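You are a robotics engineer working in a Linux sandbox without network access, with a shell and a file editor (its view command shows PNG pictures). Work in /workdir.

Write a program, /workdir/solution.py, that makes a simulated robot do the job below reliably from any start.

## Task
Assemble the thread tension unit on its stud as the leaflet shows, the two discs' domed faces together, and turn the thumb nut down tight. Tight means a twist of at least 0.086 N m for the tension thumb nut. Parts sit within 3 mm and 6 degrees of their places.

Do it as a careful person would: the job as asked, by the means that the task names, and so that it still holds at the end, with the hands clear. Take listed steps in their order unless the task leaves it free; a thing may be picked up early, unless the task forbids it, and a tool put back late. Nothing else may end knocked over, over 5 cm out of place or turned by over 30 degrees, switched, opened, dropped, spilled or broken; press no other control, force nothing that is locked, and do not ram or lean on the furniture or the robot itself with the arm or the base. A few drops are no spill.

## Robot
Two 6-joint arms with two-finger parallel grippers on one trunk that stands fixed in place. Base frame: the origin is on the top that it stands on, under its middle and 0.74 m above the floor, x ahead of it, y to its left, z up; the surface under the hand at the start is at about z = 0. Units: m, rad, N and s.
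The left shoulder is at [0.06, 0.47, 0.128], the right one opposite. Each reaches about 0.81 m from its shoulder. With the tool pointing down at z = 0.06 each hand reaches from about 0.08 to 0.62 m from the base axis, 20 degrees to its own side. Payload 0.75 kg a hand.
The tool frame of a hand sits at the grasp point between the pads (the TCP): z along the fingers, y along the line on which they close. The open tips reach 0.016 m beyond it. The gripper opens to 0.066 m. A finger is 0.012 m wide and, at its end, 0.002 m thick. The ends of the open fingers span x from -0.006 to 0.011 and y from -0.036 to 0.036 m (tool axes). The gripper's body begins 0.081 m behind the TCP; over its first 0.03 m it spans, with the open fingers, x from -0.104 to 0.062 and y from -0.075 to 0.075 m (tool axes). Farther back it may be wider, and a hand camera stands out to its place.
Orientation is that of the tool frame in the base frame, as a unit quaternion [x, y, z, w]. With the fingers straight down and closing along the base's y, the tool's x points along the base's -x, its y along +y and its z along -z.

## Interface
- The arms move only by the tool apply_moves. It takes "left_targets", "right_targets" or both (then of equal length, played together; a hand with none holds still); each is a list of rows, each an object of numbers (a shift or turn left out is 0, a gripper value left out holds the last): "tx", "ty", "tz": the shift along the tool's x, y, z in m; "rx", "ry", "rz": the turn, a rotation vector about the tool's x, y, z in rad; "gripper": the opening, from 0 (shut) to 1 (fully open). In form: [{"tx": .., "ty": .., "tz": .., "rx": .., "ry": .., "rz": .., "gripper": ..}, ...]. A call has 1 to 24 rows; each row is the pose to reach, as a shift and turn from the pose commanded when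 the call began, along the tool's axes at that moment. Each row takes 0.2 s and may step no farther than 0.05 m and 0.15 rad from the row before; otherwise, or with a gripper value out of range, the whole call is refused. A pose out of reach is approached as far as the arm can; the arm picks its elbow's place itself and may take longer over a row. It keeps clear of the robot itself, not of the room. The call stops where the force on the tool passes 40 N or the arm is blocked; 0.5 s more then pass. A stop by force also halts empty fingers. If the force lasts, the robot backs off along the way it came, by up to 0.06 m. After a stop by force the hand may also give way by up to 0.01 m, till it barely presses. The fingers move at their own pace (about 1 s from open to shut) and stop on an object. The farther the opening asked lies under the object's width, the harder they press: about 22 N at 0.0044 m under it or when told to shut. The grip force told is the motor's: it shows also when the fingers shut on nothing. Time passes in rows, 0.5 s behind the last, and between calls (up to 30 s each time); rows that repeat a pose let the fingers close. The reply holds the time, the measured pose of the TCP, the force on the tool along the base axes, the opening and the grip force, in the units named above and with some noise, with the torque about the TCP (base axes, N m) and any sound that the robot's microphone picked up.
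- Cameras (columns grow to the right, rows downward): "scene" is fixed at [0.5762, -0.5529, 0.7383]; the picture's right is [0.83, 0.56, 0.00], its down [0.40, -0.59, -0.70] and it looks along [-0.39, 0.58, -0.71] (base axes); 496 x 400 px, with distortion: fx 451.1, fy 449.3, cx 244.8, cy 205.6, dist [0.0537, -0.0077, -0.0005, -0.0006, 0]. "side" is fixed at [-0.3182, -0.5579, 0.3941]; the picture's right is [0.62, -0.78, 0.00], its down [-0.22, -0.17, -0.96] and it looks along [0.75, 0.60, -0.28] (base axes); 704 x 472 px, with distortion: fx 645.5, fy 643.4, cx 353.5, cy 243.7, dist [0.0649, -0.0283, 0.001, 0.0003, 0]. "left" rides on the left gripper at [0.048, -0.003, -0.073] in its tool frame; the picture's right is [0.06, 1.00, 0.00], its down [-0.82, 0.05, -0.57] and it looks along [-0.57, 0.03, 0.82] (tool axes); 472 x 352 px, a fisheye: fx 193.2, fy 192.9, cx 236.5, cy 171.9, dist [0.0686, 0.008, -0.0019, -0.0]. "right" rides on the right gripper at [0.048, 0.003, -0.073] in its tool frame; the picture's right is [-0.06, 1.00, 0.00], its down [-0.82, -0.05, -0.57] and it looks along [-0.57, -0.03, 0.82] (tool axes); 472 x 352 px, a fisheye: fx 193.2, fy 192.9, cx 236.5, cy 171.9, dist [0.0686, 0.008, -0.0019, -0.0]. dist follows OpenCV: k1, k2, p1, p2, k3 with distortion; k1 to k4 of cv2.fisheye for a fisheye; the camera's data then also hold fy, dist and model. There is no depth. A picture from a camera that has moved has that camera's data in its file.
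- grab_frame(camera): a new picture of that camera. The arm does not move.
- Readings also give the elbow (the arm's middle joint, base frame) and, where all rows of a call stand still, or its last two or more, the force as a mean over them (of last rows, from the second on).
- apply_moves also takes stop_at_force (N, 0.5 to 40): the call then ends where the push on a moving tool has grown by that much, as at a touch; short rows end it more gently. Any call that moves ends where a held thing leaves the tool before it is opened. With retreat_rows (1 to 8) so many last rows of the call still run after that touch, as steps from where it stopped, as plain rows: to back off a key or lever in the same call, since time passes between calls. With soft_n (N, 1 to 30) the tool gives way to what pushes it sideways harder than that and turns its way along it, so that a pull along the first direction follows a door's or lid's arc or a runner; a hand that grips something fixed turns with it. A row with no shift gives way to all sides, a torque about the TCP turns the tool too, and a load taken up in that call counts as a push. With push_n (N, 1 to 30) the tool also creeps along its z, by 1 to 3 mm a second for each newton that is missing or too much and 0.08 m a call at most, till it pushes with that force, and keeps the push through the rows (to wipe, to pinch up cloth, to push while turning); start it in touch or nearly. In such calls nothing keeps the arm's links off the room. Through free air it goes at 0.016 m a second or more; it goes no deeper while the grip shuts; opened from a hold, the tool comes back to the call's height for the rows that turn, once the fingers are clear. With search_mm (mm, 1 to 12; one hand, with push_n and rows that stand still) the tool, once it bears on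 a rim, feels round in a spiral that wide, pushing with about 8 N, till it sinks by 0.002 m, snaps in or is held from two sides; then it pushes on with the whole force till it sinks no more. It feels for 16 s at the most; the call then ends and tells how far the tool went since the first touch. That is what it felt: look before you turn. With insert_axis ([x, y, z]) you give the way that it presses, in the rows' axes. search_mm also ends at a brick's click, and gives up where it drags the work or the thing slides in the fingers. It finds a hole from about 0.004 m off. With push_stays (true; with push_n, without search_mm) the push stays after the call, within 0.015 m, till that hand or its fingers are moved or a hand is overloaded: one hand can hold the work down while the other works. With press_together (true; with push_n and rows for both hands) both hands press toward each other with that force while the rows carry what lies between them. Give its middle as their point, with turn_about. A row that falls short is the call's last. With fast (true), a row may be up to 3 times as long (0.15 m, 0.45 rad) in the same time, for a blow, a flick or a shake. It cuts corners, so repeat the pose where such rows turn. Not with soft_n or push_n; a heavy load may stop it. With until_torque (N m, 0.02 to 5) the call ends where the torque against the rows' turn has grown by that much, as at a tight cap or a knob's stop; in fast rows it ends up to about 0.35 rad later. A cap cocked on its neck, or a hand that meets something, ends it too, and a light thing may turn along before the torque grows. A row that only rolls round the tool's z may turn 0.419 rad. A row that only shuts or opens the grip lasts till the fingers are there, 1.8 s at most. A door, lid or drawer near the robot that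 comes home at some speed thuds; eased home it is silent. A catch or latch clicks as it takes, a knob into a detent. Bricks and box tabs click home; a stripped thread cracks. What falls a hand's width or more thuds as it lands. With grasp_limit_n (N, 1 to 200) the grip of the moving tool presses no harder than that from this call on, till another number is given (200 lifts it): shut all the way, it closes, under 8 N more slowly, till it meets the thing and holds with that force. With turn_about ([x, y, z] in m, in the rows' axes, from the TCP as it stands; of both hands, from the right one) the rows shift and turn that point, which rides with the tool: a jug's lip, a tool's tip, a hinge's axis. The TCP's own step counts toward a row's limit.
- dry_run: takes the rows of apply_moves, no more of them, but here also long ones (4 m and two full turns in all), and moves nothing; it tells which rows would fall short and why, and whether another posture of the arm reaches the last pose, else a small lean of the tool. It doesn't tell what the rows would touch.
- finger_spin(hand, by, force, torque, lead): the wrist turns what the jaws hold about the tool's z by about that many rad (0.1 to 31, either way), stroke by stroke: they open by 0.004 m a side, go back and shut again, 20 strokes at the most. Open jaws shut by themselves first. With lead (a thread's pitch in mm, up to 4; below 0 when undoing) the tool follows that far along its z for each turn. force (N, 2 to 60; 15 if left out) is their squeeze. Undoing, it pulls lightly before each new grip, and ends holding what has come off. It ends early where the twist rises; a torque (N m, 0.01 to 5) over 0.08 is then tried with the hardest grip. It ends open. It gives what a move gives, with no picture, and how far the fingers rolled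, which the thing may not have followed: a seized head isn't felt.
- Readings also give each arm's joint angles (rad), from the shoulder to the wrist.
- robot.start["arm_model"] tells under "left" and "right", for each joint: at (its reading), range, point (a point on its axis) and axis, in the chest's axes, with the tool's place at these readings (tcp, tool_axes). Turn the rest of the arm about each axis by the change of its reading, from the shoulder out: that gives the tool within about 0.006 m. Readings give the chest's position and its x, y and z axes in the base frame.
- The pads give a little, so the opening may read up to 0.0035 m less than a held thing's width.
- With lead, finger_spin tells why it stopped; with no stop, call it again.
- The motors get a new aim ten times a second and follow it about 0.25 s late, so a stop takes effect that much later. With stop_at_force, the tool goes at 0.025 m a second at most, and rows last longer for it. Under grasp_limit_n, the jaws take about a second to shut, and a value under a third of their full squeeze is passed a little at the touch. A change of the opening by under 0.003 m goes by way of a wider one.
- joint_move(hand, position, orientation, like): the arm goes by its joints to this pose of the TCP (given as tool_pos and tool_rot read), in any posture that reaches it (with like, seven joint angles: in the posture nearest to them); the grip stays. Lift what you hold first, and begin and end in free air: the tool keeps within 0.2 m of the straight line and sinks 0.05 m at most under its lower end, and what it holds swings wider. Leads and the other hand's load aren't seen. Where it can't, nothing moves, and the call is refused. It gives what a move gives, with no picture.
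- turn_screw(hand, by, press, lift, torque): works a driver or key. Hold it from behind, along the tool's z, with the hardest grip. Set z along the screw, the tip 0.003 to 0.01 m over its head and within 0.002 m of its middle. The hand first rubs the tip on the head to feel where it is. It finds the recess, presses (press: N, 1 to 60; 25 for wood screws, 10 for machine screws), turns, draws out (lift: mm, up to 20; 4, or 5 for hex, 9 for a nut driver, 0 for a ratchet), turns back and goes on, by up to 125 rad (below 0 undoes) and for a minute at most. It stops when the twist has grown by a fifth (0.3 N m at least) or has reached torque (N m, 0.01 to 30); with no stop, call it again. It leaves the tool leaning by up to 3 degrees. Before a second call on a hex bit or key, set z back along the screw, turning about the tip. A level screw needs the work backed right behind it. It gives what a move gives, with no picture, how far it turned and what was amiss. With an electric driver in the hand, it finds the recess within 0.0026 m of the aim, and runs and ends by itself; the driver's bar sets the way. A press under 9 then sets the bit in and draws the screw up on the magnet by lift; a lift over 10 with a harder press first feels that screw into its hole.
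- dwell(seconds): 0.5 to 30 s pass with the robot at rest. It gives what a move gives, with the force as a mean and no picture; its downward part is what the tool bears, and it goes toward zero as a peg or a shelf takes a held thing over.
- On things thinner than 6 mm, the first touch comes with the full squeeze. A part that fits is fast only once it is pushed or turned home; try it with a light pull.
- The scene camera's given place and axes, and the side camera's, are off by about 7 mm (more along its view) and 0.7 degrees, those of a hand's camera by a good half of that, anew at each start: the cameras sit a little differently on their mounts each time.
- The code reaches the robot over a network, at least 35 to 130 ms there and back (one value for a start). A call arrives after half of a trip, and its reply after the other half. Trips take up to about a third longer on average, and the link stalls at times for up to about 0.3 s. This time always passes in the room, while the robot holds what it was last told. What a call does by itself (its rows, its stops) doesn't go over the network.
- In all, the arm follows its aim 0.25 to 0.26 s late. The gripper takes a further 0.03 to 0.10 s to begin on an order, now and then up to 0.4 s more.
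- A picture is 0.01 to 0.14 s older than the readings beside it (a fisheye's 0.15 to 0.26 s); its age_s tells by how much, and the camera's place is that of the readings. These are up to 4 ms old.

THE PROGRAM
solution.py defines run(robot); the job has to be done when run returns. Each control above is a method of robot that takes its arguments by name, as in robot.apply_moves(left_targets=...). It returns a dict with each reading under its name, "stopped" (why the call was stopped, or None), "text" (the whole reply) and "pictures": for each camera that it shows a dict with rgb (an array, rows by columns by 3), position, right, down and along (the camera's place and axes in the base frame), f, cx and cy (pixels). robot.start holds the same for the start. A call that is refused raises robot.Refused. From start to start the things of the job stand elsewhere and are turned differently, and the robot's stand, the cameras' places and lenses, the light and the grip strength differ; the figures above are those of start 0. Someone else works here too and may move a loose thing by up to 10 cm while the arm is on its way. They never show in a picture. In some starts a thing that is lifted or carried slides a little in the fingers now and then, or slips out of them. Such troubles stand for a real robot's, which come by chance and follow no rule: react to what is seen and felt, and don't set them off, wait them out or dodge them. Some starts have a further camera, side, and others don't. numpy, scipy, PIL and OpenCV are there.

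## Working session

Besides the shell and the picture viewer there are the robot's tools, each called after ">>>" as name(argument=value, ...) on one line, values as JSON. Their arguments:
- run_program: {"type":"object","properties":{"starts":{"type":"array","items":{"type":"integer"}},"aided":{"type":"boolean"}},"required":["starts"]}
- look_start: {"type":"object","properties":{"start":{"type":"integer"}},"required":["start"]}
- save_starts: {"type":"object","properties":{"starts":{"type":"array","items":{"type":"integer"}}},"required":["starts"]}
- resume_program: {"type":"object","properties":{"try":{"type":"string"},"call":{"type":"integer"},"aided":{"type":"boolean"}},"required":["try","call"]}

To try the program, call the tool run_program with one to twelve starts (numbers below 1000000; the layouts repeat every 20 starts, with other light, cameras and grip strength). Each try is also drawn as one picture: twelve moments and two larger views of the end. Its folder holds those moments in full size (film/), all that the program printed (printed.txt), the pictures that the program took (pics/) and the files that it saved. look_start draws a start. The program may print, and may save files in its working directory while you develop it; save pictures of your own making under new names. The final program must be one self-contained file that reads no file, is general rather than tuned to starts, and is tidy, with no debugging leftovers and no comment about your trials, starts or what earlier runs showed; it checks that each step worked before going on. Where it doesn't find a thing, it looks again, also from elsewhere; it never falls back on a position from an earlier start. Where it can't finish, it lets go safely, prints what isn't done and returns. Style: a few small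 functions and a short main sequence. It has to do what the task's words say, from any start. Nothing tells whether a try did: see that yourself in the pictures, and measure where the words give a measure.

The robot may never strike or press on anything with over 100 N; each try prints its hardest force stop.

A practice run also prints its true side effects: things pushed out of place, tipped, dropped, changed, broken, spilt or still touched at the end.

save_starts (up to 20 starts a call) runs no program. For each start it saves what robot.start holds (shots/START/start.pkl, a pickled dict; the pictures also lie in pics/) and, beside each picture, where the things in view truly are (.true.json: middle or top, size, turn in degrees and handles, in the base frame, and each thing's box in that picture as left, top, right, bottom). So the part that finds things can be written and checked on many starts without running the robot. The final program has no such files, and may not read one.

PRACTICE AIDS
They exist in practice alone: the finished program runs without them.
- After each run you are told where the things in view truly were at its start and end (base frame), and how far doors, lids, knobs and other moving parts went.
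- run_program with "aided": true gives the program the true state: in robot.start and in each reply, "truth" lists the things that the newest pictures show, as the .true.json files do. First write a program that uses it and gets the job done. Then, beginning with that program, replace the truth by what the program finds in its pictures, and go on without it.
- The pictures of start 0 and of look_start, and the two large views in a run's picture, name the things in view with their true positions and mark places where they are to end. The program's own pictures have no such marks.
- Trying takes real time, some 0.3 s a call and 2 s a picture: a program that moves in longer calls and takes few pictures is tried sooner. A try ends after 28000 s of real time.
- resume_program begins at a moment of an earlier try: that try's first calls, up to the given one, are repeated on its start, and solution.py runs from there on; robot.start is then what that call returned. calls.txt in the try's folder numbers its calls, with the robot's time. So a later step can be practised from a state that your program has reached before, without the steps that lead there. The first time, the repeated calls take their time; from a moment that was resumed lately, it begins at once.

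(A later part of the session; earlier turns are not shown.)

```bash
cd /workdir; cat runs/027_start205/trace.txt runs/027_start206/trace.txt
```

```text
0 from 6.9: [-0.4,3.6,-10.1]+++ z1.0 [-0.6,5.6,4.4]+-+ z-4.4 [0.8,1.4,-19.0]+-- z4.9 [-1.6,5.9,-12.7]--+ z0.5 grip -0.9 roll -3.1 back 1.4
1 from -10.8: [-0.1,-3.0,18.8]+-- z-3.9 [0.2,-2.1,11.8]0+- z-2.3 [0.2,-2.2,12.3]0+- z-2.4 [0.2,-2.2,12.3]0+- z-2.4 relax -1.1 grip -0.9 roll -2.4 back -3.3
2 from 1.8: [-0.7,-1.8,-4.9]++- z2.4 [-0.8,-1.9,2.0]+++ z0.4 grip -0.1 roll -5.9 back -5.4
3 from 2.2: [-0.0,2.6,8.5]+-+ z-4.0 [-0.4,3.6,-5.4]0-- z-0.4 relax -0.2 grip 0.0 roll -0.3 back -0.8
4 from -11.0: [-1.3,-7.2,9.3]-+- z1.2 [0.0,-6.6,7.6]++- z1.4 [0.4,-4.0,2.3]0+- z1.5 [0.2,-2.0,0.3]-+- z1.0 grip 1.2 roll -5.1 back -1.6
5 from 1.1: [-3.6,5.2,6.5]--+ z-4.8 [-0.0,0.5,8.8]+-- z-2.9 [0.0,1.8,-3.3]0-- z-0.0 relax -1.6 grip -0.6 roll 1.5 back -0.1
6 from 7.1: [-0.7,-5.1,9.0]+++ z0.2 grip -0.2 roll -4.6 back -6.9
7 from -15.6: [-2.9,5.1,-1.0]--- z-2.5 [-0.3,1.1,11.4]+-+ z-4.0 [-1.1,-1.7,-12.4]0-- z4.6 [-0.3,1.3,6.4]+++ z-2.6 relax -1.7 grip -1.6 roll -0.3 back -3.4
8 from -8.3: [0.7,4.4,-13.6]++- z1.6 [0.2,2.2,3.4]--+ z-2.2 [-0.3,1.8,1.1]0-- z-1.3 [-0.1,0.2,2.4]0-- z-0.8 grip 0.1 roll 6.2 back 11.1
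9 from 15.9: [1.3,7.2,2.0]+-+ z-4.6 [-1.7,0.6,2.4]--- z-1.1 [-0.1,1.8,-2.3]+-- z-0.4 relax -0.2 grip 0.1 roll 0.7 back -2.1
10 from 5.2: [-1.0,3.5,5.8]--+ z-3.6 [-0.6,4.4,-0.3]+-- z-2.3 [-0.1,-0.2,4.5]+-0 z-1.2 [0.5,-1.7,0.7]00- z0.8 grip 1.4 roll 2.0 back 5.0
11 from 2.5: [2.4,0.2,5.9]+-+ z-1.9 [2.0,0.6,4.5]-0- z-1.7 [-0.7,-0.5,-2.5]--- z1.0 [2.3,-2.4,14.1]+++ z-2.9 relax -3.0 grip -2.8 roll -6.3 back -4.3
12 from -13.0: [-0.5,1.5,-4.0]--- z0.4 grip 0.9 roll 1.4 back 4.5
13 from 13.0: [1.8,1.4,0.6]+++ z-1.0 relax -1.0 grip -0.8 roll 0.8 back -1.0
0 from 9.0: [0.7,-1.2,-0.6]-++ z0.9 [-0.0,0.6,-0.0]-++ z-0.3 grip -0.4 roll -4.2 back -4.7
1 from -16.9: [-1.6,6.2,-6.0]--- z-1.6 [-1.4,2.0,12.3]+-+ z-4.7 [-1.5,2.3,-3.2]+-- z-0.3 relax -0.3 grip -0.2 roll -0.8 back 2.4
2 from 7.5: [-0.2,-0.5,-2.9]+++ z1.1 [-0.2,-1.5,2.0]0++ z0.2 grip 0.0 roll -5.2 back -5.3
3 from 2.3: [-1.1,14.3,-18.8]+-+ z-2.3 [1.0,8.6,-6.3]+-+ z-2.9 [-0.1,10.1,-3.3]--+ z-4.6 [0.2,6.5,2.3]0-+ z-4.3 relax -2.7 grip -2.6 roll -2.1 back -1.8
4 from -12.0: [1.2,-1.6,0.7]-+- z0.7 grip -0.4 roll -3.9 back -4.1
5 from -1.4: [-0.1,16.8,-11.9]--+ z-5.7 [-0.1,17.0,-12.9]0-+ z-5.5 [-0.2,16.2,-12.1]0-+ z-5.3 [0.4,17.3,-14.3]0-+ z-5.3 relax -5.2 grip -1.5 roll -1.2 back -2.5
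6 from 4.6: [-0.7,7.7,-11.8]+-+ z-0.8 [-0.5,9.0,-15.5]+-+ z-0.4 grip -0.2 roll -0.7 back -5.5
7 from -14.1: [0.7,0.5,-6.0]--- z1.5 [0.9,1.3,7.0]--+ z-2.8 [-0.2,-0.6,-0.8]--- z0.6 relax -1.0 grip -1.4 roll 1.8 back 1.2
8 from -3.7: [-0.7,1.5,-6.4]++- z1.1 [0.9,-2.7,22.7]+-+ z-5.2 [-0.9,1.1,-5.7]-+- z1.1 [-1.5,1.9,-5.1]+-+ z0.5 grip -0.3 roll -2.6 back -2.4
9 from 2.4: [-2.1,5.3,10.5]+-+ z-6.1 [-1.5,1.8,-6.5]+-- z0.9 [-1.4,3.8,-3.5]+-+ z-1.1 [-1.8,5.7,-11.8]+-+ z0.3 relax 0.6 grip 7.8 roll 3.3 back 3.3
10 from 10.5: [0.2,7.4,-0.9]--+ z-3.9 [0.0,4.0,2.4]0-+ z-3.0 [0.1,4.0,-14.3]0-- z2.0 [-0.8,0.2,9.5]0-+ z-3.0 grip -2.5 roll 0.4 back 0.5
11 from -1.9: [-0.3,-2.4,-0.5]+-- z1.5 [-0.3,0.4,-3.5]0++ z0.8 relax 5.6 grip 4.3 roll -2.9 back 0.3
12 from -8.4: [-0.1,5.0,-14.7]0-- z1.6 [-0.8,5.7,-3.1]0-+ z-2.2 [-0.5,3.3,-0.0]+-+ z-1.8 [-0.8,4.8,-3.4]+-0 z-1.6 grip -1.1 roll 4.2 back 0.9
13 from 9.4: [-0.5,1.8,10.3]--+ z-4.1 [-0.0,-0.2,-12.2]+-- z3.7 [-0.8,-0.6,7.8]00+ z-2.0 [-0.0,1.2,1.3]++- z-1.1 relax 3.1 grip 1.8 roll -0.2 back -0.1
```

```bash
cd /workdir; ls; wc -l src/*.py; cat dev/mk.sh; ls dev
```

```text
__pycache__
dev
pics
runs
shots
solution.py
src
src_old1
src_old2
src_old3
src_old4
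start0
tab.py
v
   80 src/a_geom.py
  209 src/b_arm.py
   83 src/c_shape.py
   75 src/d_kinds.py
  149 src/e_picture.py
  125 src/f_map.py
  121 src/g_search.py
  242 src/h_job.py
  236 src/i_hands.py
  257 src/j_job.py
 1577 total
#!/bin/bash
cd /workdir; cat src/[a-y]*.py dev/exp_head.py dev/spy.py "$@" > solution.py; python3 -m py_compile solution.py
ba.py
ba0.pkl
ba2.py
ba3.py
base.py
c1.py
c2.py
c3.py
c4.py
c5.py
cal.py
cam.py
dims.json
dims.pkl
drop.py
e1.py
e2.py
e3.py
e4.py
e5.py
e6.py
ed.py
exp_head.py
fb.py
fb2.py
fb3.py
finger.py
fit0.py
idt.py
init.pkl
kin0.py
kinds.tpl
last.sh
lib.py
mk.sh
nut.sh
nutfit.py
nutfit2.py
pl.py
r0.py
r1.py
r2.py
r3.py
resume.py
s1.py
spy.py
st.py
sv.py
t1.py
t2.py
t3.py
t4.py
t5.py
t6.py
t7.py
t8.py
tv.py
v1.py
v2.py
v3.py
v4.py
v5.py
```

```bash
cd /workdir; cat src/a_geom.py src/b_arm.py
```

```text
import collections
import functools
import itertools

import cv2
import numpy as np
from scipy.spatial import ConvexHull
from scipy.spatial.distance import cdist
from scipy.spatial.transform import Rotation

X, Y, Z = np.eye(3)


# ---------------------------------------------------------------- poses (4 x 4, in mm)

def pose(place=(0, 0, 0), turn=None):
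    T = np.eye(4)
    T[:3, 3] = place
    if turn is not None:
        T[:3, :3] = turn
    return T


def rot(vector):
    return cv2.Rodrigues(np.array(vector, float))[0]


def rotvec(R):
    sine = np.array([R[2, 1] - R[1, 2], R[0, 2] - R[2, 0], R[1, 0] - R[0, 1]])
    return unit(sine) * np.arctan2(norm(sine), np.trace(R[:3, :3]) - 1)


def spin(axis, degrees):
    return pose(turn=rot(axis * np.radians(degrees)))


def inv(T):
    return pose(-T[:3, :3].T @ T[:3, 3], T[:3, :3].T)


def apply(T, points):
    return np.asarray(points, float) @ T[:3, :3].T + T[:3, 3]


def unit(v):
    return v / (norm(v)[..., None] + 1e-30)


def norm(v):
    return np.sqrt(np.einsum("...i,...i", v, v))


def angle(a, b):
    return np.degrees(np.arccos(np.clip(unit(a) @ unit(b), -1, 1)))


def nudged(T, d):
    """T shifted by d[:3] and turned by d[3:], both in its own axes."""
    return T @ pose(d[:3], rot(d[3:]))


def offset(A, B):
    """The d for which nudged(A, d) is B."""
    D = inv(A) @ B
    return np.r_[D[:3, 3], rotvec(D)]


def aimed(T, axis):
    """T turned the shortest way so that its z lies along axis."""
    cross = np.cross(T[:3, 2], axis)
    way = unit(cross) if norm(cross) > 1e-6 else T[:3, 0]
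    return pose(T[:3, 3], rot(way * np.radians(angle(T[:3, 2], axis))) @ T[:3, :3])


def raised(T, by):
    return pose(Z * by) @ T


def tilt(T):
    return angle(T[:3, 2], Z)


# ---------------------------------------------------------------- the arms

OPEN = 66.0                                                     # mm between the open pads
PAD = np.array([3.4, 0, 16.0])                                  # the middle of the fingertips, in the tool's axes
FRICTION = np.array([2.5, 16.0, 6.5, 2.6, 3.0, 3.0]) * 1e-3    # rad by which each joint trails
LOWEST = np.array([-2.9, -1.5, 0.3, -2.9, 0.3, -2.98])          # the joints' ranges, with a margin
HIGHEST = np.array([2.9, 1.35, 2.8, 2.9, 2.12, 2.98])


class Trouble(Exception):
    """A step did not work out."""


class Impasse(Trouble):
    """Trying again would only do harm."""


class Arm:
    """Kinematics of one arm, and moves that make up for the sag and friction of its joints."""

    def __init__(self, robot, name):
        self.robot, self.name = robot, name
        model, chest = robot.start["arm_model"][name], np.array(robot.start["chest position"])
        points = 1000 * (np.array([model["point"][i] for i in (1, 3, 5)] + [model["tcp"]]) + chest)
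        self.shoulder, self.links = points[0], norm(np.diff(points, axis=0))
        self.side = np.sign(self.shoulder[1])
        self.error = np.zeros(18)       # of the joints' zeros, of the camera's mount, and the joints' play
        self.drift = np.zeros(6)        # -1..1: the way each joint moved last
        self.aim = None                 # the pose last commanded, while it is known
        self.note(robot.start)
        self.mount = inv(self.forward(self.reading)) @ camera_pose(robot.start["pictures"][name])

    def note(self, reply):
        turn = Rotation.from_quat(reply[self.name + "_tool_rot"]).as_matrix()
        self.reading = self.inverse(pose(1000 * np.array(reply[self.name + "_tool_pos"]), turn))
        self.width = 1000 * reply[self.name + "_width"]
        self.force = np.array(reply[self.name + "_ft_force"])
        self.twist = turn[:, 2] @ reply[self.name + "_wrist_torque"]
        return reply

    @property
    def joints(self):
        return self.reading + self.error[:6] + self.error[12:]

    @property
    def pose(self):
        return self.forward(self.joints)

    @property
    def camera(self):
        return self.camera_at(self.reading)

    def camera_at(self, reading):
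        return self.forward(reading + self.error[:6] + self.error[12:]) @ nudged(self.mount, self.error[6:12])

    def frames(self, q):
        T, frames = pose(self.shoulder), []
        for axis, turn, length in zip((Z, Y, Y, Z, Y, Z), q, (0, *self.links[:2], 0, 0, self.links[2])):
            T = T @ pose(turn=rot(axis * turn)) @ pose(Z * length)
            frames.append(T)
        return frames

    def forward(self, q):
        return self.frames(q)[-1]

    def inverse(self, T):
        upper, fore, hand = self.links
        wrist = T[:3, 3] - hand * T[:3, 2] - self.shoulder
        elbow = np.arccos(np.clip((wrist @ wrist - upper ** 2 - fore ** 2) / (2 * upper * fore), -1, 1))
        swing = np.arctan2(wrist[1], wrist[0])
        lift = np.arctan2(norm(wrist[:2]), wrist[2]) - np.arctan2(fore * np.sin(elbow), upper + fore * np.cos(elbow))
        R = (rot(Z * swing) @ rot(Y * (lift + elbow))).T @ T[:3, :3]
        return np.array([swing, lift, elbow, np.arctan2(R[1, 2], R[0, 2]),
                         np.arccos(np.clip(R[2, 2], -1, 1)), np.arctan2(R[2, 1], -R[2, 0])])

    def ease(self, T):
        """How far all joints are from the ends of their ranges at T."""
        q = self.inverse(T)
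        return min(np.min(q - LOWEST), np.min(HIGHEST - q))

    def reaches(self, T, margin=0.0):
        return self.ease(T) > margin

    def facing(self, place, turn=0.0, lean=0.0):
        """The tool at place, fingers down, camera toward the shoulder; turned, and leant (+: camera higher)."""
        heading = np.degrees(np.arctan2(place[1] - self.shoulder[1], place[0] - self.shoulder[0]))
        return pose(place) @ spin(Z, heading + turn) @ spin(Y, 180 + lean)

    def command(self, q):
        """The pose to ask for so that the joints truly come to q."""
        reach = norm((self.frames(q)[2][:3, 3] - self.shoulder)[:2])
        sag = np.array([0, -4.5e-5 * reach, -7.3e-3, 0, 0, 0])
        return self.forward(q - self.joints + self.reading + sag + FRICTION * self.drift)

    def play(self, path, grip=None):
        """Run through the joint angles of path, one row each."""
        if self.aim is None:
            self.take_aim()
        aims, last, self.drift = [self.aim], self.joints, np.zeros(6)
        for q in path:
            self.drift, last = np.clip(self.drift + (q - last) / 0.0007, -1, 1), q
            step = offset(aims[-1], self.command(q))
            count = int(max(norm(step[:3]) / 48, norm(step[3:]) / 0.145)) + 1
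            aims += [nudged(aims[-1], step * (i + 1) / count) for i in range(count)]
        for first in range(1, len(aims), 24):
            self.send([offset(self.aim, T) for T in aims[first:first + 24]], grip)

    def send(self, steps, grip=None, **options):
        """One call of apply_moves, with rows of mm and rad from the present aim."""
        rows = [dict(zip(("tx", "ty", "tz", "rx", "ry", "rz"), map(float, np.r_[d[:3] / 1000, d[3:]]))) for d in steps]
        if grip is not None:
            rows = [dict(row, gripper=float(np.clip(grip / OPEN, 0, 1))) for row in rows]
        reply = self.note(self.robot.apply_moves(**{self.name + "_targets": rows}, **options))
        self.aim = None if self.aim is None or reply["stopped"] else nudged(self.aim, steps[-1])
        if reply["stopped"] and not options:
            raise Trouble(f"the {self.name} arm was stopped: {reply['stopped']}")
        return reply

    def take_aim(self):
        """Rows count from the last command; make that a known pose again."""
        self.drift[:] = 0
        aim = self.command(self.joints)
        self.note(self.robot.joint_move(hand=self.name, position=(aim[:3, 3] / 1000).tolist(),
                                        orientation=Rotation.from_matrix(aim[:3, :3]).as_quat().tolist()))
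        self.aim = aim

    def line(self, goal, step, start=None):
        """Joint angles along the straight way to goal; the wrist rolls the way that its range allows."""
        start = self.pose if start is None else start
        first, last = self.inverse(start), self.inverse(goal)
        turn = np.abs(last - first)
        count = int(max(norm(goal[:3, 3] - start[:3, 3]) / step,
                        (turn[[0, 3, 5]].sum() + np.radians(angle(start[:3, 2], goal[:3, 2]))) / 0.12)) + 1
        path = []
        for share in np.arange(1, count + 1) / count:
            q = first + (last - first) * share
            T = pose(start[:3, 3] + (goal[:3, 3] - start[:3, 3]) * share, self.forward(q)[:3, :3])
            path.append(self.inverse(T))
        return path

    def go(self, *goals, step=35.0, grip=None):
        """Move through the poses on straight lines, step mm a row."""
        path, start = [], self.pose
        for goal in goals:
            if not self.reaches(goal, -0.08):
                raise Trouble(f"the {self.name} arm does not reach there")
            path += self.line(goal, step, start)
            path, start = path + path[-1:], goal
        self.play(path, grip)
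        if norm(self.pose[:3, 3] - goals[-1][:3, 3]) > 8:       # held back on the way
            self.aim = None

    def arrive(self, goal, tolerance=0.8, step=10.0):
        """The joints stick and slip, so a short move may have to be repeated."""
        for _ in range(5):
            self.go(goal, step=step)
            miss = norm(self.pose[:3, 3] - goal[:3, 3])
            if miss < tolerance:
                break
            if miss > 3.5:
                self.aim = None

    def leant(self, T, pivot, most=60):
        """T leant outward about pivot as far as the reach demands, if most degrees will do."""
        axis = -self.facing(pivot)[:3, 1]
        tries = (pose(pivot) @ spin(axis, lean) @ pose(-pivot) @ T for lean in range(0, most + 1, 2))
        return next(filter(self.reaches, tries), T)

    def aloft(self, T, height):
        """T lifted to height at least."""
        lifted = raised(T, max(height - T[2, 3], 0))
        lifted = self.leant(lifted, lifted[:3, 3])
        return lifted if self.reaches(lifted) else T

    def travel(self, goal, height, grip=None):
        """Up, across at height, and down to goal."""
        self.go(self.aloft(self.pose, height), self.aloft(goal, height), goal, grip=grip)

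    def steer(self, held, goal):
        """Joint angles at which held (a pose in the tool's axes) is at goal, by the shoulder's lift and the wrist."""
        def miss(q):
            return offset(goal, self.forward(q) @ held)[[0, 1, 2, 5]]
        q, free = self.joints, np.eye(6)[[1, 3, 4, 5]]
        slopes = np.array([miss(q + 1e-4 * d) - miss(q) for d in free]).T / 1e-4
        return q - np.linalg.solve(slopes, miss(q)) @ free

    def wiggle(self, radius, press):
        """Circle once with the wrist about the present aim, which sinks by press (both in mm)."""
        q = self.inverse(self.aim) + np.eye(6)[1] * press / norm(self.aim[:3, 3] - self.shoulder)
        turns = 2 * radius + np.arange(10) * np.pi / 4
        swings = np.c_[np.zeros((10, 3)), np.cos(turns), np.sin(turns), 3 * np.cos(2 * turns)] * radius / self.links[2]
        self.send([offset(self.aim, self.forward(q + swing)) for swing in (*swings, 0)])

    def roll(self, **options):
        """Roll by nearly half a turn about the middle of the fingertips; the wrist makes the small circle that this takes."""
        q, turns = self.inverse(self.aim), 0.14 * np.arange(23)
        circle = np.c_[np.sin(q[5] + turns) / np.sin(q[4]), np.cos(q[5] + turns)] * PAD[0] / (self.links[2] + PAD[2])
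        swings = np.c_[np.zeros((23, 3)), circle[0] - circle, turns]
        return self.send([offset(self.aim, self.forward(q + swing)) for swing in swings[1:]], **options)

    def grip(self, width, **options):
        self.send([np.zeros(6)] * 2, width, **options)


def camera_pose(data):
    axes = np.array([data["right"], data["down"], data["along"]]).T
    return pose(1000 * np.array(data["position"]), Rotation.from_matrix(axes).as_matrix())
```

```bash
cd /workdir; cat src/c_shape.py src/d_kinds.py src/e_picture.py
```

```text
# ---------------------------------------------------------------- shapes

class Solid:
    """The convex hull of some corners, with points along its edges and its rims (radius, z, x; a bore's comes first)."""

    def __init__(self, corners, spacing=2.0, rims=()):
        self.corners, self.rims = np.array(corners, float), rims
        hull, rows = ConvexHull(self.corners), []
        self.planes = np.unique(hull.equations.round(5), axis=0)
        for face, k in np.ndindex(len(hull.simplices), 3):
            one, two = hull.equations[[face, hull.neighbors[face, k]]]
            if face < hull.neighbors[face, k] and one[:3] @ two[:3] < 0.9999:
                a, b = self.corners[np.delete(hull.simplices[face], k)]
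                count = int(norm(b - a) / spacing) + 1
                rows += [np.r_[a + (b - a) * (i + 0.5) / count, unit(b - a), one, two] for i in range(count)]
        for radius, z, x in rims:
            rows += [np.r_[radius * way + [x, 0, z], np.cross(Z, way), 0, 0, 0, 1, 0, 0, 0, -1] for way in unit(ring(1, 0, count=int(14 + 1.5 * radius)))]
        self.points, self.tangents, self.one, self.two = np.split(np.array(rows), [3, 6, 10], axis=1)

    def outline(self, eye):
        """Which of the points lie on a contour or a sharp edge, seen from eye."""
        one, two = self.one @ np.r_[eye, 1] > 0, self.two @ np.r_[eye, 1] > 0
        return (one != two) | (one & ((self.one[:, :3] * self.two[:, :3]).sum(1) < 0.7))

    def gap(self, points):
        """About how far outside the points lie."""
        return (points @ self.planes[:, :3].T + self.planes[:, 3]).max(-1)

    def hides(self, eye, points, margin):
        """Whether the solid, grown by margin, stands between eye and each point."""
        near, far = (p @ self.planes[:, :3].T + self.planes[:, 3] - margin for p in (points, eye))
        cross = near / (near - far + 1e-12)
        enter = np.where(near > 0, np.where(far < 0, cross, 2), 0).max(1)
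        leave = np.where(far > 0, np.where(near < 0, cross, -1), 1).min(1)
        hidden = enter < leave
        for radius, _, x in self.rims[:1]:
            ends = points + np.array([enter, leave])[..., None] * (eye - points)
            hidden &= norm(ends[..., :2] - [x, 0]).max(0) > radius - margin
        return hidden


def ring(radius, z, x=0.0, count=32):
    turns = (np.arange(count) + 0.5) * 2 * np.pi / count
    return np.c_[np.cos(turns), np.sin(turns), 0 * turns] * radius / np.cos(np.pi / count) + [x, 0, z]


def turned(*profile, x=0.0, rims=()):
    """A round solid through (radius, z) pairs."""
    count = 32 if max(profile)[0] > 8 else 16
    corners = np.vstack([ring(radius, z, x, count) for radius, z in profile])
    return Solid(corners, max(2.0, max(profile)[0] / 4), [(radius, z, x) for radius, z in rims])


def box(xs, ys, zs, spacing=2.0, rims=()):
    return Solid([(x, y, z) for x in xs for y in ys for z in zs], spacing, rims)


class Shape:
    """Solids that form one thing."""

    def __init__(self, *solids):
        self.solids = solids
        self.corners = np.vstack([solid.corners for solid in solids])
        self.points = np.vstack([solid.points for solid in solids])
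        self.bare = [sum(other.gap(solid.points) < 0.05 for other in solids) == 1 for solid in solids]

    def hides(self, eye, points, margin=-0.04):
        return np.any([solid.hides(eye, points, margin) for solid in self.solids], axis=0)

    def edges(self, eye):
        """Points and directions of the edges that show from eye."""
        shown = [bare & solid.outline(eye) for solid, bare in zip(self.solids, self.bare)]
        points = np.vstack([solid.points[keep] for solid, keep in zip(self.solids, shown)])
        tangents = np.vstack([solid.tangents[keep] for solid, keep in zip(self.solids, shown)])
        seen = ~self.hides(eye, points)
        return points[seen], tangents[seen]

    def gap(self, other, T):
        """About how far it is to the other shape at T."""
        theirs, mine = apply(T, other.points), apply(inv(T), self.points)
        return min([solid.gap(theirs).min() for solid in self.solids] + [solid.gap(mine).min() for solid in other.solids])


class Kind:
    """One kind of thing: z is its axis, x points to its eye, tab or pin."""

    def __init__(self, name, *solids, seat=0.0, looks=None, grips=(), eye=None):
        self.name, self.shape = name, Shape(*solids)
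        self.seat = seat        # its height in the assembly, over the foot of the block
        self.looks = looks      # its tints as seen from above, and how much it stands out
        self.grips = grips      # x, z and width of the places to hold it by, the best first
        self.eye = eye          # the z of its hole for the pin, if it has one
        self.keyed = eye is not None
        self.radius = self.shape.corners[:, 1].max()
        self.middle = (self.shape.corners.min(0) + self.shape.corners.max(0)) / 2


def disc(height):
    """A tension disc; height maps a distance from its flat side to z."""
    return turned(*[(radius, height(z)) for radius, z in ((15, 0.1), (15, 0.8), (11, 2.8), (5, 3.8))],
                  rims=[(radius, height(z)) for radius, z in ((3.7, 3.8), (3.4, 0.1), (5.0, 0.1), (13.3, 0.1))])


PIN, PIN_TOP, STUD_TOP = 22.0, 59.0, 104.0
BLOCK = Kind("block", box((-48.7, 48.7), (-38.8, 38.8), (0.8, 27), 5),
             Solid([p for z in (27, 31) for p in (*ring(21, z), *ring(9, z, PIN))], 5),
             turned((3, 31), (3, STUD_TOP - 1), (2.1, STUD_TOP)), turned((1.9, 31), (1.9, PIN_TOP - 0.9), (1.1, PIN_TOP), x=PIN))
SLAB = Shape(BLOCK.shape.solids[0])
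BARREL = Kind("spring barrel", turned((12.9, 0.4), (12.9, 9.5), rims=[(3.5, 0.4)]), turned((5, 9.5), (5, 17.6), rims=[(3.5, 17.6)]),
              seat=31, looks=(-1.0, 0.06, -0.18, 0.89), grips=[(0, 5.5, 25)])
CHECK_SPRING = Kind("check spring", turned((7.5, 1.0), (7.5, 6.7), rims=[(6.15, 6.7), (6.15, 1.0)]),
                    turned((4.35, 6.8), (4.35, 7.2), x=PIN, rims=[(3, 7.2)]),
                    seat=41, looks=(0.06, 0.08, -0.24, 0.72), grips=[(0, 5.5, 15)], eye=6.5)
GUARD = Kind("thread guard", turned((14.9, 0), (14.9, 1.7), rims=[(3.9, 1.7), (3.9, 0)]),
             box((10, 29), (-5.9, 5.9), (0, 1.7), rims=[(2.8, 1.7, PIN), (2.8, 0, PIN)]), box((28.5, 29.9), (-5.9, 5.9), (0, 12.5)),
             seat=49.5, looks=(-0.05, 0.17, -0.58, 0.87), grips=[(28.7, 6, 12), (0, 1, 30)], eye=0.0)
LOWER_DISC = Kind("lower disc", disc(lambda z: z), seat=51, looks=(-0.17, 0.08, -0.17, 0.96), grips=[(0, 0.8, 30)])
UPPER_DISC = Kind("upper disc", disc(lambda z: 4 - z), seat=55, looks=(-0.17, 0.08, -0.17, 0.96), grips=[(0, 3, 30)])
RELEASE_WASHER = Kind("release washer", turned((10.8, 0.6), (10.8, 3.7), rims=[(3.5, 3.7), (3.5, 0.6)]),
                      seat=59, looks=(-0.25, 0.34, -0.48, 0.9), grips=[(0, 2, 21)])
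BEEHIVE = Kind("beehive spring", turned((9.1, 0.4), (9.6, 1.1), (5.7, 12.7), (4.8, 13.3), rims=[(4.55, 13.3)]),
               seat=63, looks=(-0.55, -0.11, 0.08, 0.63), grips=[(0, 1.5, 20)])
STOP_WASHER = Kind("stop washer", turned((9, 0.7), (9, 3.3), rims=[(3.45, 3.3), (3.45, 0.7)]),
                   seat=77, looks=(-1.0, 0.05, -0.22, 0.52), grips=[(0, 2, 18)])
DIAL = Kind("numbered dial", turned((17.45, 0.5), (14.7, 11.8), rims=[(3.5, 11.8), (3.5, 0.5)]),
            seat=81, looks=(0.12, 0.02, -0.12, 0.99), grips=[(0, 2, 34)])
NUT = Kind("thumb nut", turned((11.3, 4), (11.3, 13.7), rims=[(3.1, 13.7)]), turned((7.4, 0), (7.4, 3.85), rims=[(3.9, 0)]),
           seat=93, looks=(-0.3, 0.22, -0.78, 0.91), grips=[(0, 8, 24)])
PARTS = [BARREL, CHECK_SPRING, GUARD, LOWER_DISC, UPPER_DISC, RELEASE_WASHER, BEEHIVE, STOP_WASHER, DIAL, NUT]


def jaws(sections, width, spacing):
    """A solid on either side, through rectangles (x from, x to, y from, y to, z)."""
    return [Solid([(x, side * (width / 2 + y), s[4]) for s in sections for x in s[:2] for y in s[2:4]], spacing)
            for side in (1, -1)]


@functools.lru_cache(None)
def fingers(width):
    """The two wedges of the fingers, in the tool's axes."""
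    sections = ((-1.5, 8.3, 0, 1.3, 16), (-17.1, 19.8, 3.9, 13.4, -30))
    return Shape(*jaws(sections, width, 3))


@functools.lru_cache(None)
def palm(width):
    """What lies behind the fingers."""
    sections = ((-17, 20, 3, 14, -28), (-26, 27, 4, 50, -55), (-70, 27, 4, 50, -82))
    return Shape(*jaws(sections, width, 8), box((-104, -15), (-75, 75), (-111, -66), 25))


@functools.lru_cache(None)
def hand(width):
    """All of a hand that may run into something."""
    return Shape(*fingers(width).solids, *palm(width).solids[:2], box((-104, 62), (-75, 75), (-150, -81), 12),
                 box((32, 72), (-24, 24), (-90, -60), 8))


# ---------------------------------------------------------------- pictures

# The pose found, the information that the edges hold about it, the share of them found, and a score for comparing fits.
Fit = collections.namedtuple("Fit", "pose information share score")
FELT_TINT = np.array([0, -0.28, -0.27])
DRAWS = np.r_[np.zeros((1, 6)), 1.2 * np.random.default_rng(1).standard_normal((120, 6))]


def felt_like(tints):
    return (tints[..., 1] < -0.18) & (tints[..., 2] < -0.12)


class Picture:
    """A picture of a hand's camera. Points and poses are in the camera's axes."""

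    def __init__(self, data, arm):
        self.arm, self.reading, self.rgb = arm, arm.reading, data["rgb"].astype(np.float32)
        self.screens = []       # the shapes, with their poses, that may hide something
        self.seen = {}          # the fits of the things that were looked for
        self.focal, self.centre = np.array([data["f"], data["fy"]]), np.array([data["cx"], data["cy"]])
        self.lens = np.r_[data["dist"][::-1], 1]
        smooth = cv2.GaussianBlur(self.rgb, (0, 0), 0.8)
        level = np.sqrt(cv2.GaussianBlur(self.rgb.mean(2), (0, 0), 2) + 10)[..., None]
        dx, dy = (cv2.Sobel(smooth, -1, *order) / (8 * level) for order in ((1, 0), (0, 1)))
        xx, xy, yy = (dx * dx).sum(2), (dx * dy).sum(2), (dy * dy).sum(2)
        slope, strength = 0.5 * np.arctan2(2 * xy, xx - yy), np.sqrt(xx + yy)
        strength = strength / (strength + 1.0) * np.clip(2 * strength / (cv2.dilate(strength, None) + 1e-6) - 1, 0, 1)
        self.balance = np.zeros(3)
        tints = self.tints(self.rgb)
        felt = felt_like(tints)
        self.balance = np.median(tints[felt], axis=0) - FELT_TINT if felt.sum() > 2000 else np.array([4.8, 0, 0])
        self.contrast = np.array([strength * np.cos(slope - k * np.pi / 8) ** 8 for k in range(8)], np.float32)

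    @property
    def camera(self):
        return self.arm.camera_at(self.reading)

    def project(self, points):
        off_axis = norm(points[..., :2]) + 1e-9
        theta = np.arctan2(off_axis, points[..., 2])
        bent = theta * np.polyval(self.lens, np.minimum(theta, 1.5) ** 2)
        return self.centre + self.focal * points[..., :2] * (bent / off_axis)[..., None]

    def ray(self, pixels):
        flat, angles = (pixels - self.centre) / self.focal, np.linspace(0, 1.5, 300)
        theta = np.interp(norm(flat), angles * np.polyval(self.lens, angles ** 2), angles)[..., None]
        return np.concatenate([unit(flat) * np.sin(theta), np.cos(theta)], -1)

    def shows(self, pixels):
        inside = (pixels > 3).all(-1) & (pixels < np.array(self.rgb.shape[1::-1]) - 4).all(-1)
        return inside & (norm(pixels - self.centre) < 222)

    def colours(self, pixels):
        grid = pixels.astype(np.float32).reshape(len(pixels), -1, 2)
        found = cv2.remap(self.rgb, grid, None, cv2.INTER_CUBIC, borderMode=cv2.BORDER_REPLICATE)
        return found.reshape(pixels.shape[:-1] + (3,))

    def tints(self, colours):
        """Brightness, redness and blueness, on a log scale that is set by the felt."""
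        return np.log(np.maximum(colours, 0) + 5) @ np.array([[0, 1, 0], [1, -1, -1], [0, 0, 1]]) - self.balance

    def covered(self):
        """1 where the screens are in the picture."""
        mask = np.zeros(self.rgb.shape[:2], np.uint8)
        for shape, T in self.screens:
            for solid in shape.solids:
                cv2.fillConvexPoly(mask, cv2.convexHull(self.project(apply(T, solid.points)).astype(np.int32)), 1)
        return cv2.dilate(mask, np.ones((9, 9))).astype(np.float32)

    def trace(self, T, points, tangents):
        """Pixels and normals of the edges of a thing at T."""
        pixels = self.project(apply(T, points))
        along = unit(self.project(apply(T, points + 0.1 * tangents)) - pixels)
        return pixels, np.c_[along[:, 1], -along[:, 0]]

    def edges(self, shape, T):
        """The edges of shape at T that are in the picture and not behind one of the screens."""
        points, tangents = shape.edges(inv(T)[:3, 3])
        seen = self.shows(self.project(apply(T, points)))
        for screen, place in self.screens:
            if screen is not shape:
                seen &= ~screen.hides(inv(place)[:3, 3], apply(inv(place) @ T, points), 0.7)
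        return points[seen], tangents[seen]

    def slide(self, pixels, normals, reach):
        """For each shift by up to reach pixels, how well the edges match the picture's."""
        kinds = np.round(np.arctan2(normals[:, 1], normals[:, 0]) * 8 / np.pi).astype(int) % 8
        span, (height, width) = np.arange(-reach, reach + 1), self.rgb.shape[:2]
        columns, rows = np.round(pixels).astype(int).T[:, :, None] + span
        return self.contrast[kinds[:, None, None], rows.clip(0, height - 1)[:, :, None],
                             columns.clip(0, width - 1)[:, None, :]].mean(0)

    def seek(self, pixels, normals, reach):
        """How far along each normal the picture has an edge, and how clear that is (0..1)."""
        steps = np.arange(-reach - 1, reach + 1.01, 0.5)
        lines = pixels[:, None] + steps[:, None] * normals[:, None]
        values = sum(self.colours(lines + side * normals[:, None, ::-1] * [1, -1]) for side in (-0.7, 0, 0.7)) / 3
        slope = norm(values[:, 2:] - values[:, :-2]) / np.sqrt(values.mean((1, 2)) + 10)[:, None]
        before, at, after, steps = slope[:, :-2], slope[:, 1:-1], slope[:, 2:], steps[2:-2]
        merit = ((at >= before) & (at > after)) * np.minimum(at, 1 + 0.2 * at) * np.exp(-(steps / reach) ** 2)
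        best = np.arange(len(merit)), merit.argmax(1)
        fine = 0.25 * np.clip((before - after) / (before - 2 * at + after - 1e-9), -1, 1)
        return (steps + fine)[best], np.clip((merit[best] > 0) * (at[best] - 0.25) / 0.8, 0, 1)

    def hunt(self, T, doubt, points, tangents, moves):
        """Pixels where the edges match best, among the poses that doubt allows around T."""
        shift = moves.mean(0)
        spread = shift @ doubt @ shift.T + np.eye(2)
        warp = ((moves - shift) @ doubt * (moves - shift)).sum((1, 2)).mean()
        reach, centre = int(min(3 * np.sqrt(spread.diagonal().max()), 45)), self.project(apply(T, points)).mean(0)
        shifts = np.stack(np.meshgrid(*[np.arange(-reach, reach + 1)] * 2), -1)
        likely, found = np.exp(-(shifts @ np.linalg.inv(spread) * shifts).sum(-1) / 40), []
        for draw in DRAWS[:int(min(1 + 12 * warp, len(DRAWS)))]:
            pixels, normals = self.trace(nudged(T, np.linalg.cholesky(doubt) @ draw), points, tangents)
            pixels += centre - pixels.mean(0)
            some = slice(None, None, 1 + len(points) // 90)
            merit = self.slide(pixels[some], normals[some], reach) * likely
            found.append((merit.max(), pixels + shifts.reshape(-1, 2)[merit.argmax()]))
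        return max(found, key=lambda pair: pair[0])[1]

    def fit(self, shape, guess, doubt):
        """Lay shape on the picture's edges, from the pose guess with the covariance doubt."""
        T, stiffness, hunted = guess, np.linalg.inv(doubt), None
        for reach in (0, 0, 3, 2, 1.5, 1.5):
            if hunted is None or reach == 2:
                points, tangents = self.edges(shape, T)
                if len(points) < 12:
                    return Fit(guess, np.zeros((6, 6)), 0.0, 0.0)
            pixels, normals = self.trace(T, points, tangents)
            moves = np.stack([self.project(apply(nudged(T, d), points)) - pixels for d in 1e-4 * np.eye(6)], -1) / 1e-4
            if hunted is None:
                hunted = self.hunt(T, doubt, points, tangents, moves)
            misses, clear = self.seek(pixels, normals, reach) if reach else (((hunted - pixels) * normals).sum(1), 1)
            slopes, step, scale = (moves * normals[..., None]).sum(1), np.zeros(6), 0.25 * reach or 1.0
            for width in scale * np.array([4 if reach else 99, 2, 1.4, 1, 1]):
                weights = clear / (1 + ((misses - slopes @ step) / width) ** 2) ** 2 / (4 * scale ** 2)
                information = slopes.T * weights @ slopes
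                pull = slopes.T * weights @ misses - stiffness @ offset(guess, T)
                step = np.linalg.solve(information + stiffness, pull)
            T = nudged(T, step)
        lengths, found = self.lengths(T, pixels), clear * np.exp(-((misses - slopes @ step) / 0.7) ** 4)
        return Fit(T, information, found @ lengths / lengths.sum(), (found - 0.4) @ lengths)

    def lengths(self, T, pixels):
        """How many mm of edge each of the pixels stands for."""
        crowd = np.exp(-np.minimum(cdist(pixels, pixels, "sqeuclidean") / 6.25, 20)).sum(1)
        return 4.4 / crowd * norm(T[:3, 3]) / self.focal[0]
```

```bash
cd /workdir; cat src/f_map.py src/g_search.py
```

```text
# ---------------------------------------------------------------- what is known

ARM_DOUBT = np.r_[np.radians([1.5] * 6), 2.5, 2.5, 4.5, np.radians([0.3] * 3)]
PLAY = np.radians([0.04, 0.04, 0.05, 0.12, 0.12, 0.12])     # of the joints: errors that change with the posture


def sigmas(across, up, tip, turn):
    return np.r_[across, across, up, np.radians([tip, tip, turn])]


class Thing:
    """A thing of some kind, whose pose counts from its holder: an arm, the block or the base."""

    def __init__(self, kind):
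        self.kind, self.rest, self.holder, self.error = kind, None, None, np.zeros(6)
        self.grip = None        # where the fingers hold it
        self.misses = []        # the poses of the tool in which they failed to

    @property
    def pose(self):
        T = nudged(self.rest, self.error)
        return self.holder.pose @ T if self.holder else T

    @property
    def known(self):
        return self.rest is not None

    @property
    def middle(self):
        return apply(self.pose, self.kind.middle)

    def forget(self):
        self.rest = self.holder = None


class Map:
    """A Kalman filter over the errors of both arms and the poses of all things."""

    def __init__(self, arms, things):
        self.arms, self.things, self.slots, size = arms, things, {}, 0
        for member in arms + things:
            self.slots[member] = np.arange(size, size + len(member.error))
            size += len(member.error)
        self.cov = np.zeros((size, size))
        self.posture = {arm: arm.reading for arm in arms}
        self.slack = 0.0        # mm and degrees by which a single picture is mistrusted
        for arm in arms:
            self.cov[self.slots[arm], self.slots[arm]] = np.r_[ARM_DOUBT, PLAY] ** 2

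    def put(self, thing, T, doubt, holder=None):
        """Forget what was known of the thing; it is at T in the base frame now."""
        slots = self.slots[thing]
        thing.rest, thing.holder, thing.error = inv(holder.pose) @ T if holder else T, holder, np.zeros(6)
        self.cov[slots], self.cov[:, slots] = 0, 0
        self.cov[slots, slots] = doubt ** 2

    def loosen(self, thing, doubt):
        self.cov[self.slots[thing], self.slots[thing]] += doubt ** 2

    def sway(self, thing, T):
        """The thing may have moved about as far as to T, or the opposite way."""
        way = offset(thing.pose, T)
        self.cov[np.ix_(self.slots[thing], self.slots[thing])] += np.outer(way, way)

    def follow(self, picture):
        """The farther an arm has moved since its last picture, the less is known of the play in its joints."""
        arm = picture.arm
        kept, slots = np.exp(-0.15 - norm(picture.reading - self.posture[arm]) / 0.3), self.slots[arm][12:]
        self.posture[arm] = picture.reading
        arm.error[12:] *= kept
        self.cov[slots] *= kept
        self.cov[:, slots] *= kept
        self.cov[slots, slots] += (1 - kept ** 2) * PLAY ** 2

    def slopes(self, function, *members):
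        """How the pose that function gives changes with the errors of the members."""
        T, slopes = function(), np.zeros((6, len(self.cov)))
        for member in set(members) - {None}:
            for i, slot in enumerate(self.slots[member]):
                member.error[i] += 1e-5
                slopes[:, slot] = offset(T, function()) / 1e-5
                member.error[i] -= 1e-5
        return slopes

    def correct(self, slopes, pull, weight):
        gain = self.cov @ slopes.T
        for member, slots in self.slots.items():
            member.error += gain[slots] @ pull
        self.cov -= gain @ weight @ gain.T
        self.cov = (self.cov + self.cov.T) / 2

    def impose(self, thing, T, doubt):
        """Take as a measurement that the thing is at T."""
        slopes = self.slopes(lambda: thing.pose, thing, thing.holder)
        weight = np.linalg.inv(slopes @ self.cov @ slopes.T + np.diag(doubt ** 2))
        self.correct(slopes, weight @ offset(thing.pose, T), weight)

    def screens(self, arm):
        """What may hide a thing from the arm's camera: shapes with their poses in its axes."""
        view = inv(arm.camera)
        hands = [(part(round(other.width)), view @ other.pose) for other in self.arms for part in (fingers, palm)
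                 if other is arm or norm(other.pose[:3, 3] - arm.pose[:3, 3]) < 150]
        return hands + [(thing.kind.shape, view @ thing.pose) for thing in self.things
                        if thing.known and (thing.holder or thing.kind is BLOCK)]

    def match(self, picture, shape, place, *members):
        """Fit shape, expected at place(), to the picture, and learn from it if it fits."""
        def view():
            return inv(picture.camera) @ place()
        guess, slopes = view(), self.slopes(view, picture.arm, *members)
        depth = np.r_[inv(guess)[:3, 3], 0, 0, 0]
        flaw = 0.15 / np.abs(shape.corners[:, :2]).max()        # of the shape, as a share of its size
        noise = np.diag(np.repeat([0.1, flaw], 3) ** 2 + (self.slack * sigmas(1, 1, 1, 1)) ** 2) + np.outer(depth, depth) * flaw ** 2
        doubt = slopes @ self.cov @ slopes.T + noise
        fit = picture.fit(shape, guess, doubt)
        pull = np.linalg.solve(doubt, offset(guess, fit.pose))
        if fit.share < 0.42 or pull @ offset(guess, fit.pose) > 30:
            return None
        self.correct(slopes, pull, np.linalg.solve(np.eye(6) + fit.information @ doubt, fit.information))
        return fit

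    def see(self, picture, thing):
        return self.match(picture, thing.kind.shape, lambda: thing.pose, thing, thing.holder)


# ---------------------------------------------------------------- searching

FELT, PEG = 12.0, 9.0       # heights of the board and of a peg's shoulder on it
CELL = 2.0
GRID = np.stack(np.meshgrid(np.arange(40, 510, CELL), np.arange(-410, 410, CELL), [0], indexing="ij"), -1)[:, :, 0]
AXES = [rot(Z * 2.4 * i) @ rot(X * np.arccos(1 - (i + 0.5) / 50)) @ Z for i in range(100)]      # evenly spread directions
Spot = collections.namedtuple("Spot", "place looks")


def opened(image, size):
    """The image without what is narrower than size cells."""
    return cv2.morphologyEx(image.astype(np.float32), cv2.MORPH_OPEN, cv2.getStructuringElement(cv2.MORPH_ELLIPSE, (size, size)))


class TopView:
    """Pictures laid together on a level plane, each counting most where it looks straight down."""

    def __init__(self, pictures, height):
        self.points, layers = GRID + Z * height, []
        for picture in pictures:
            camera = picture.camera
            pixels = picture.project(apply(inv(camera), self.points)).astype(np.float32)
            shown = picture.shows(pixels) * (1 - cv2.remap(picture.covered(), pixels, None, cv2.INTER_LINEAR))
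            tints = picture.tints(picture.colours(pixels))
            around = (cv2.medianBlur(np.clip(128 + 100 * tints, 0, 255).astype(np.uint8), 33) - 128.0) / 100
            odd = np.clip(norm((tints - around) / [0.8, 0.22, 0.22]), 0, 1) * ~felt_like(tints)
            layers.append(np.dstack([tints, odd, odd * 0 + 1]) * (shown * unit(camera[:3, 3] - self.points)[..., 2] ** 10)[..., None])
        total = sum(layers)
        self.seen = total[..., 4] > 0.01
        self.tints, self.odd = total[..., :3] / (total[..., 4:] + 1e-9), self.seen * total[..., 3] / (total[..., 4] + 1e-9)

    def board(self):
        """The felt board, as a solid."""
        felt = opened(self.seen & felt_like(self.tints), 9) > 0
        if not felt.any():
            raise Trouble("the board is not in sight")
        middle, size, turn = cv2.minAreaRect(self.points[felt][:, :2].astype(np.float32))
        return Solid([(x, y, z) for x, y in cv2.boxPoints((middle, np.add(size, 10), turn)) for z in (-99, 99)], 500)

    def slabs(self):
        """The middles of the grey patches that are large enough for the block, the likeliest first."""
        grey = self.seen & (np.abs(self.tints[..., 1]) < 0.14) & (self.tints[..., 2] > -0.17)
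        count, labels = cv2.connectedComponents(opened(cv2.medianBlur(grey.astype(np.uint8), 5), 19).astype(np.uint8))
        patches = [self.points[labels == label] for label in range(1, count)]
        patches.sort(key=lambda patch: abs(np.log(len(patch) * CELL ** 2 / 8500)) + norm(patch.mean(0) - GRID.mean((0, 1))) / 200)
        return [patch.mean(0) for patch in patches]

    def spots(self):
        """The small things that stand out from their surroundings."""
        odd = cv2.GaussianBlur(opened(self.odd, 5), (0, 0), 3)
        peaks = (odd > 0.33) & (odd == cv2.dilate(odd, np.ones((13, 13))))
        peaks[:8] = peaks[-6:] = peaks[:, :8] = peaks[:, -8:] = False
        looks = np.dstack([cv2.GaussianBlur(self.tints, (0, 0), 1.5), odd])
        return list(map(Spot, self.points[peaks], looks[peaks]))


def strangeness(kind, spot):
    return norm(np.subtract(spot.looks, kind.looks) / [0.3, 0.09, 0.11, 0.14])


def has_colour(pictures, part):
    points = apply(part.pose, ring(0.7 * part.kind.radius, part.kind.middle[2]))
    tints = [picture.tints(picture.colours(picture.project(apply(inv(picture.camera), points)))) for picture in pictures]
    return norm((np.median(tints, (0, 1)) - part.kind.looks[:3])[1:]) < 0.3


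def resting(shape, T, levels):
    """T raised or lowered until the shape stands on the nearest of the levels."""
    bottom = apply(T, shape.corners)[:, 2].min() - shape.corners[:, 2].min()
    return raised(T, min(np.subtract(levels, bottom), key=abs))


def settled(shape, T, levels):
    """As resting, and laid flat if it is nearly so."""
    return resting(shape, aimed(T, Z * np.sign(T[2, 2])) if abs(T[2, 2]) > 0.995 else T, levels)


def ranked(fits):
    return sorted(fits, key=lambda fit: fit.score)


def likeliest(pictures, shape, guesses, reach, few):
    """The few of the guessed poses whose edges match the pictures most, when shifted by up to reach mm."""
    def merit(picture, T):
        points, tangents = picture.edges(shape, T)
        if len(points) < 12:
            return 0
        pixels, normals = picture.trace(T, points, tangents)
        some, pixel_reach = slice(None, None, 1 + len(points) // 120), int(reach * picture.focal[0] / norm(T[:3, 3])) + 1
        return (picture.slide(pixels[some], normals[some], pixel_reach).max() - 0.08) * picture.lengths(T, pixels).sum()
    return sorted(guesses, key=lambda T: sum(merit(picture, inv(picture.camera) @ T) for picture in pictures))[-few:]


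def fit_all(pictures, shape, T, doubt):
    """Fit shape to one picture after the other, twice round. The pose is in the base frame."""
    cov, fits = np.diag(doubt ** 2), []
    for picture in pictures * 2:
        cov = cov + np.diag(sigmas(1, 1, 0.3, 0.3) ** 2)
        fits.append(picture.fit(shape, inv(picture.camera) @ T, cov))
        if fits[-1].share > 0.4:
            T, cov = picture.camera @ fits[-1].pose, np.linalg.inv(np.linalg.inv(cov) + fits[-1].information)
    fits = fits[len(pictures):]
    return Fit(T, None, np.mean([fit.share for fit in fits]), np.mean([fit.score for fit in fits]))


def explain(pictures, kind, place, levels, flat):
    """How a part of this kind, lying flat or aslant near place, fits the pictures best; upright has the benefit."""
    def merit(fit):
        afloat = abs(resting(kind.shape, fit.pose, levels)[2, 3] - fit.pose[2, 3])
        return fit.score * (1 + 0.1 * (abs(fit.pose[2, 2]) > 0.997) + 0.04 * fit.pose[2, 2]) - max(afloat - 2.5, 0)

    body, tip = Shape(*kind.shape.solids[:1]) if kind.keyed else kind.shape, 1 if flat else 9
    guesses = [resting(body, aimed(pose(place), axis) @ pose(-Z * body.corners[:, 2].mean()), [level])
               for axis, level in (itertools.product((Z, -Z), levels) if flat else itertools.product(AXES, [np.mean(levels[:2])]))]
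    fits = [fit_all(pictures, body, T, sigmas(5, 1.5 if flat else 5, tip, 1)) for T in likeliest(pictures, body, guesses, 10, 6)]
    if kind.keyed:
        turns = [fit.pose @ spin(Z, turn) for fit in sorted(fits, key=merit)[-4:] for turn in range(0, 360, 9)]
        fits = [fit_all(pictures, kind.shape, T, sigmas(1.5, 1.5, tip / 2, 4)) for T in likeliest(pictures, kind.shape, turns, 1.5, 4)]
    return max(fits, key=merit)._replace(score=max(map(merit, fits)))
```

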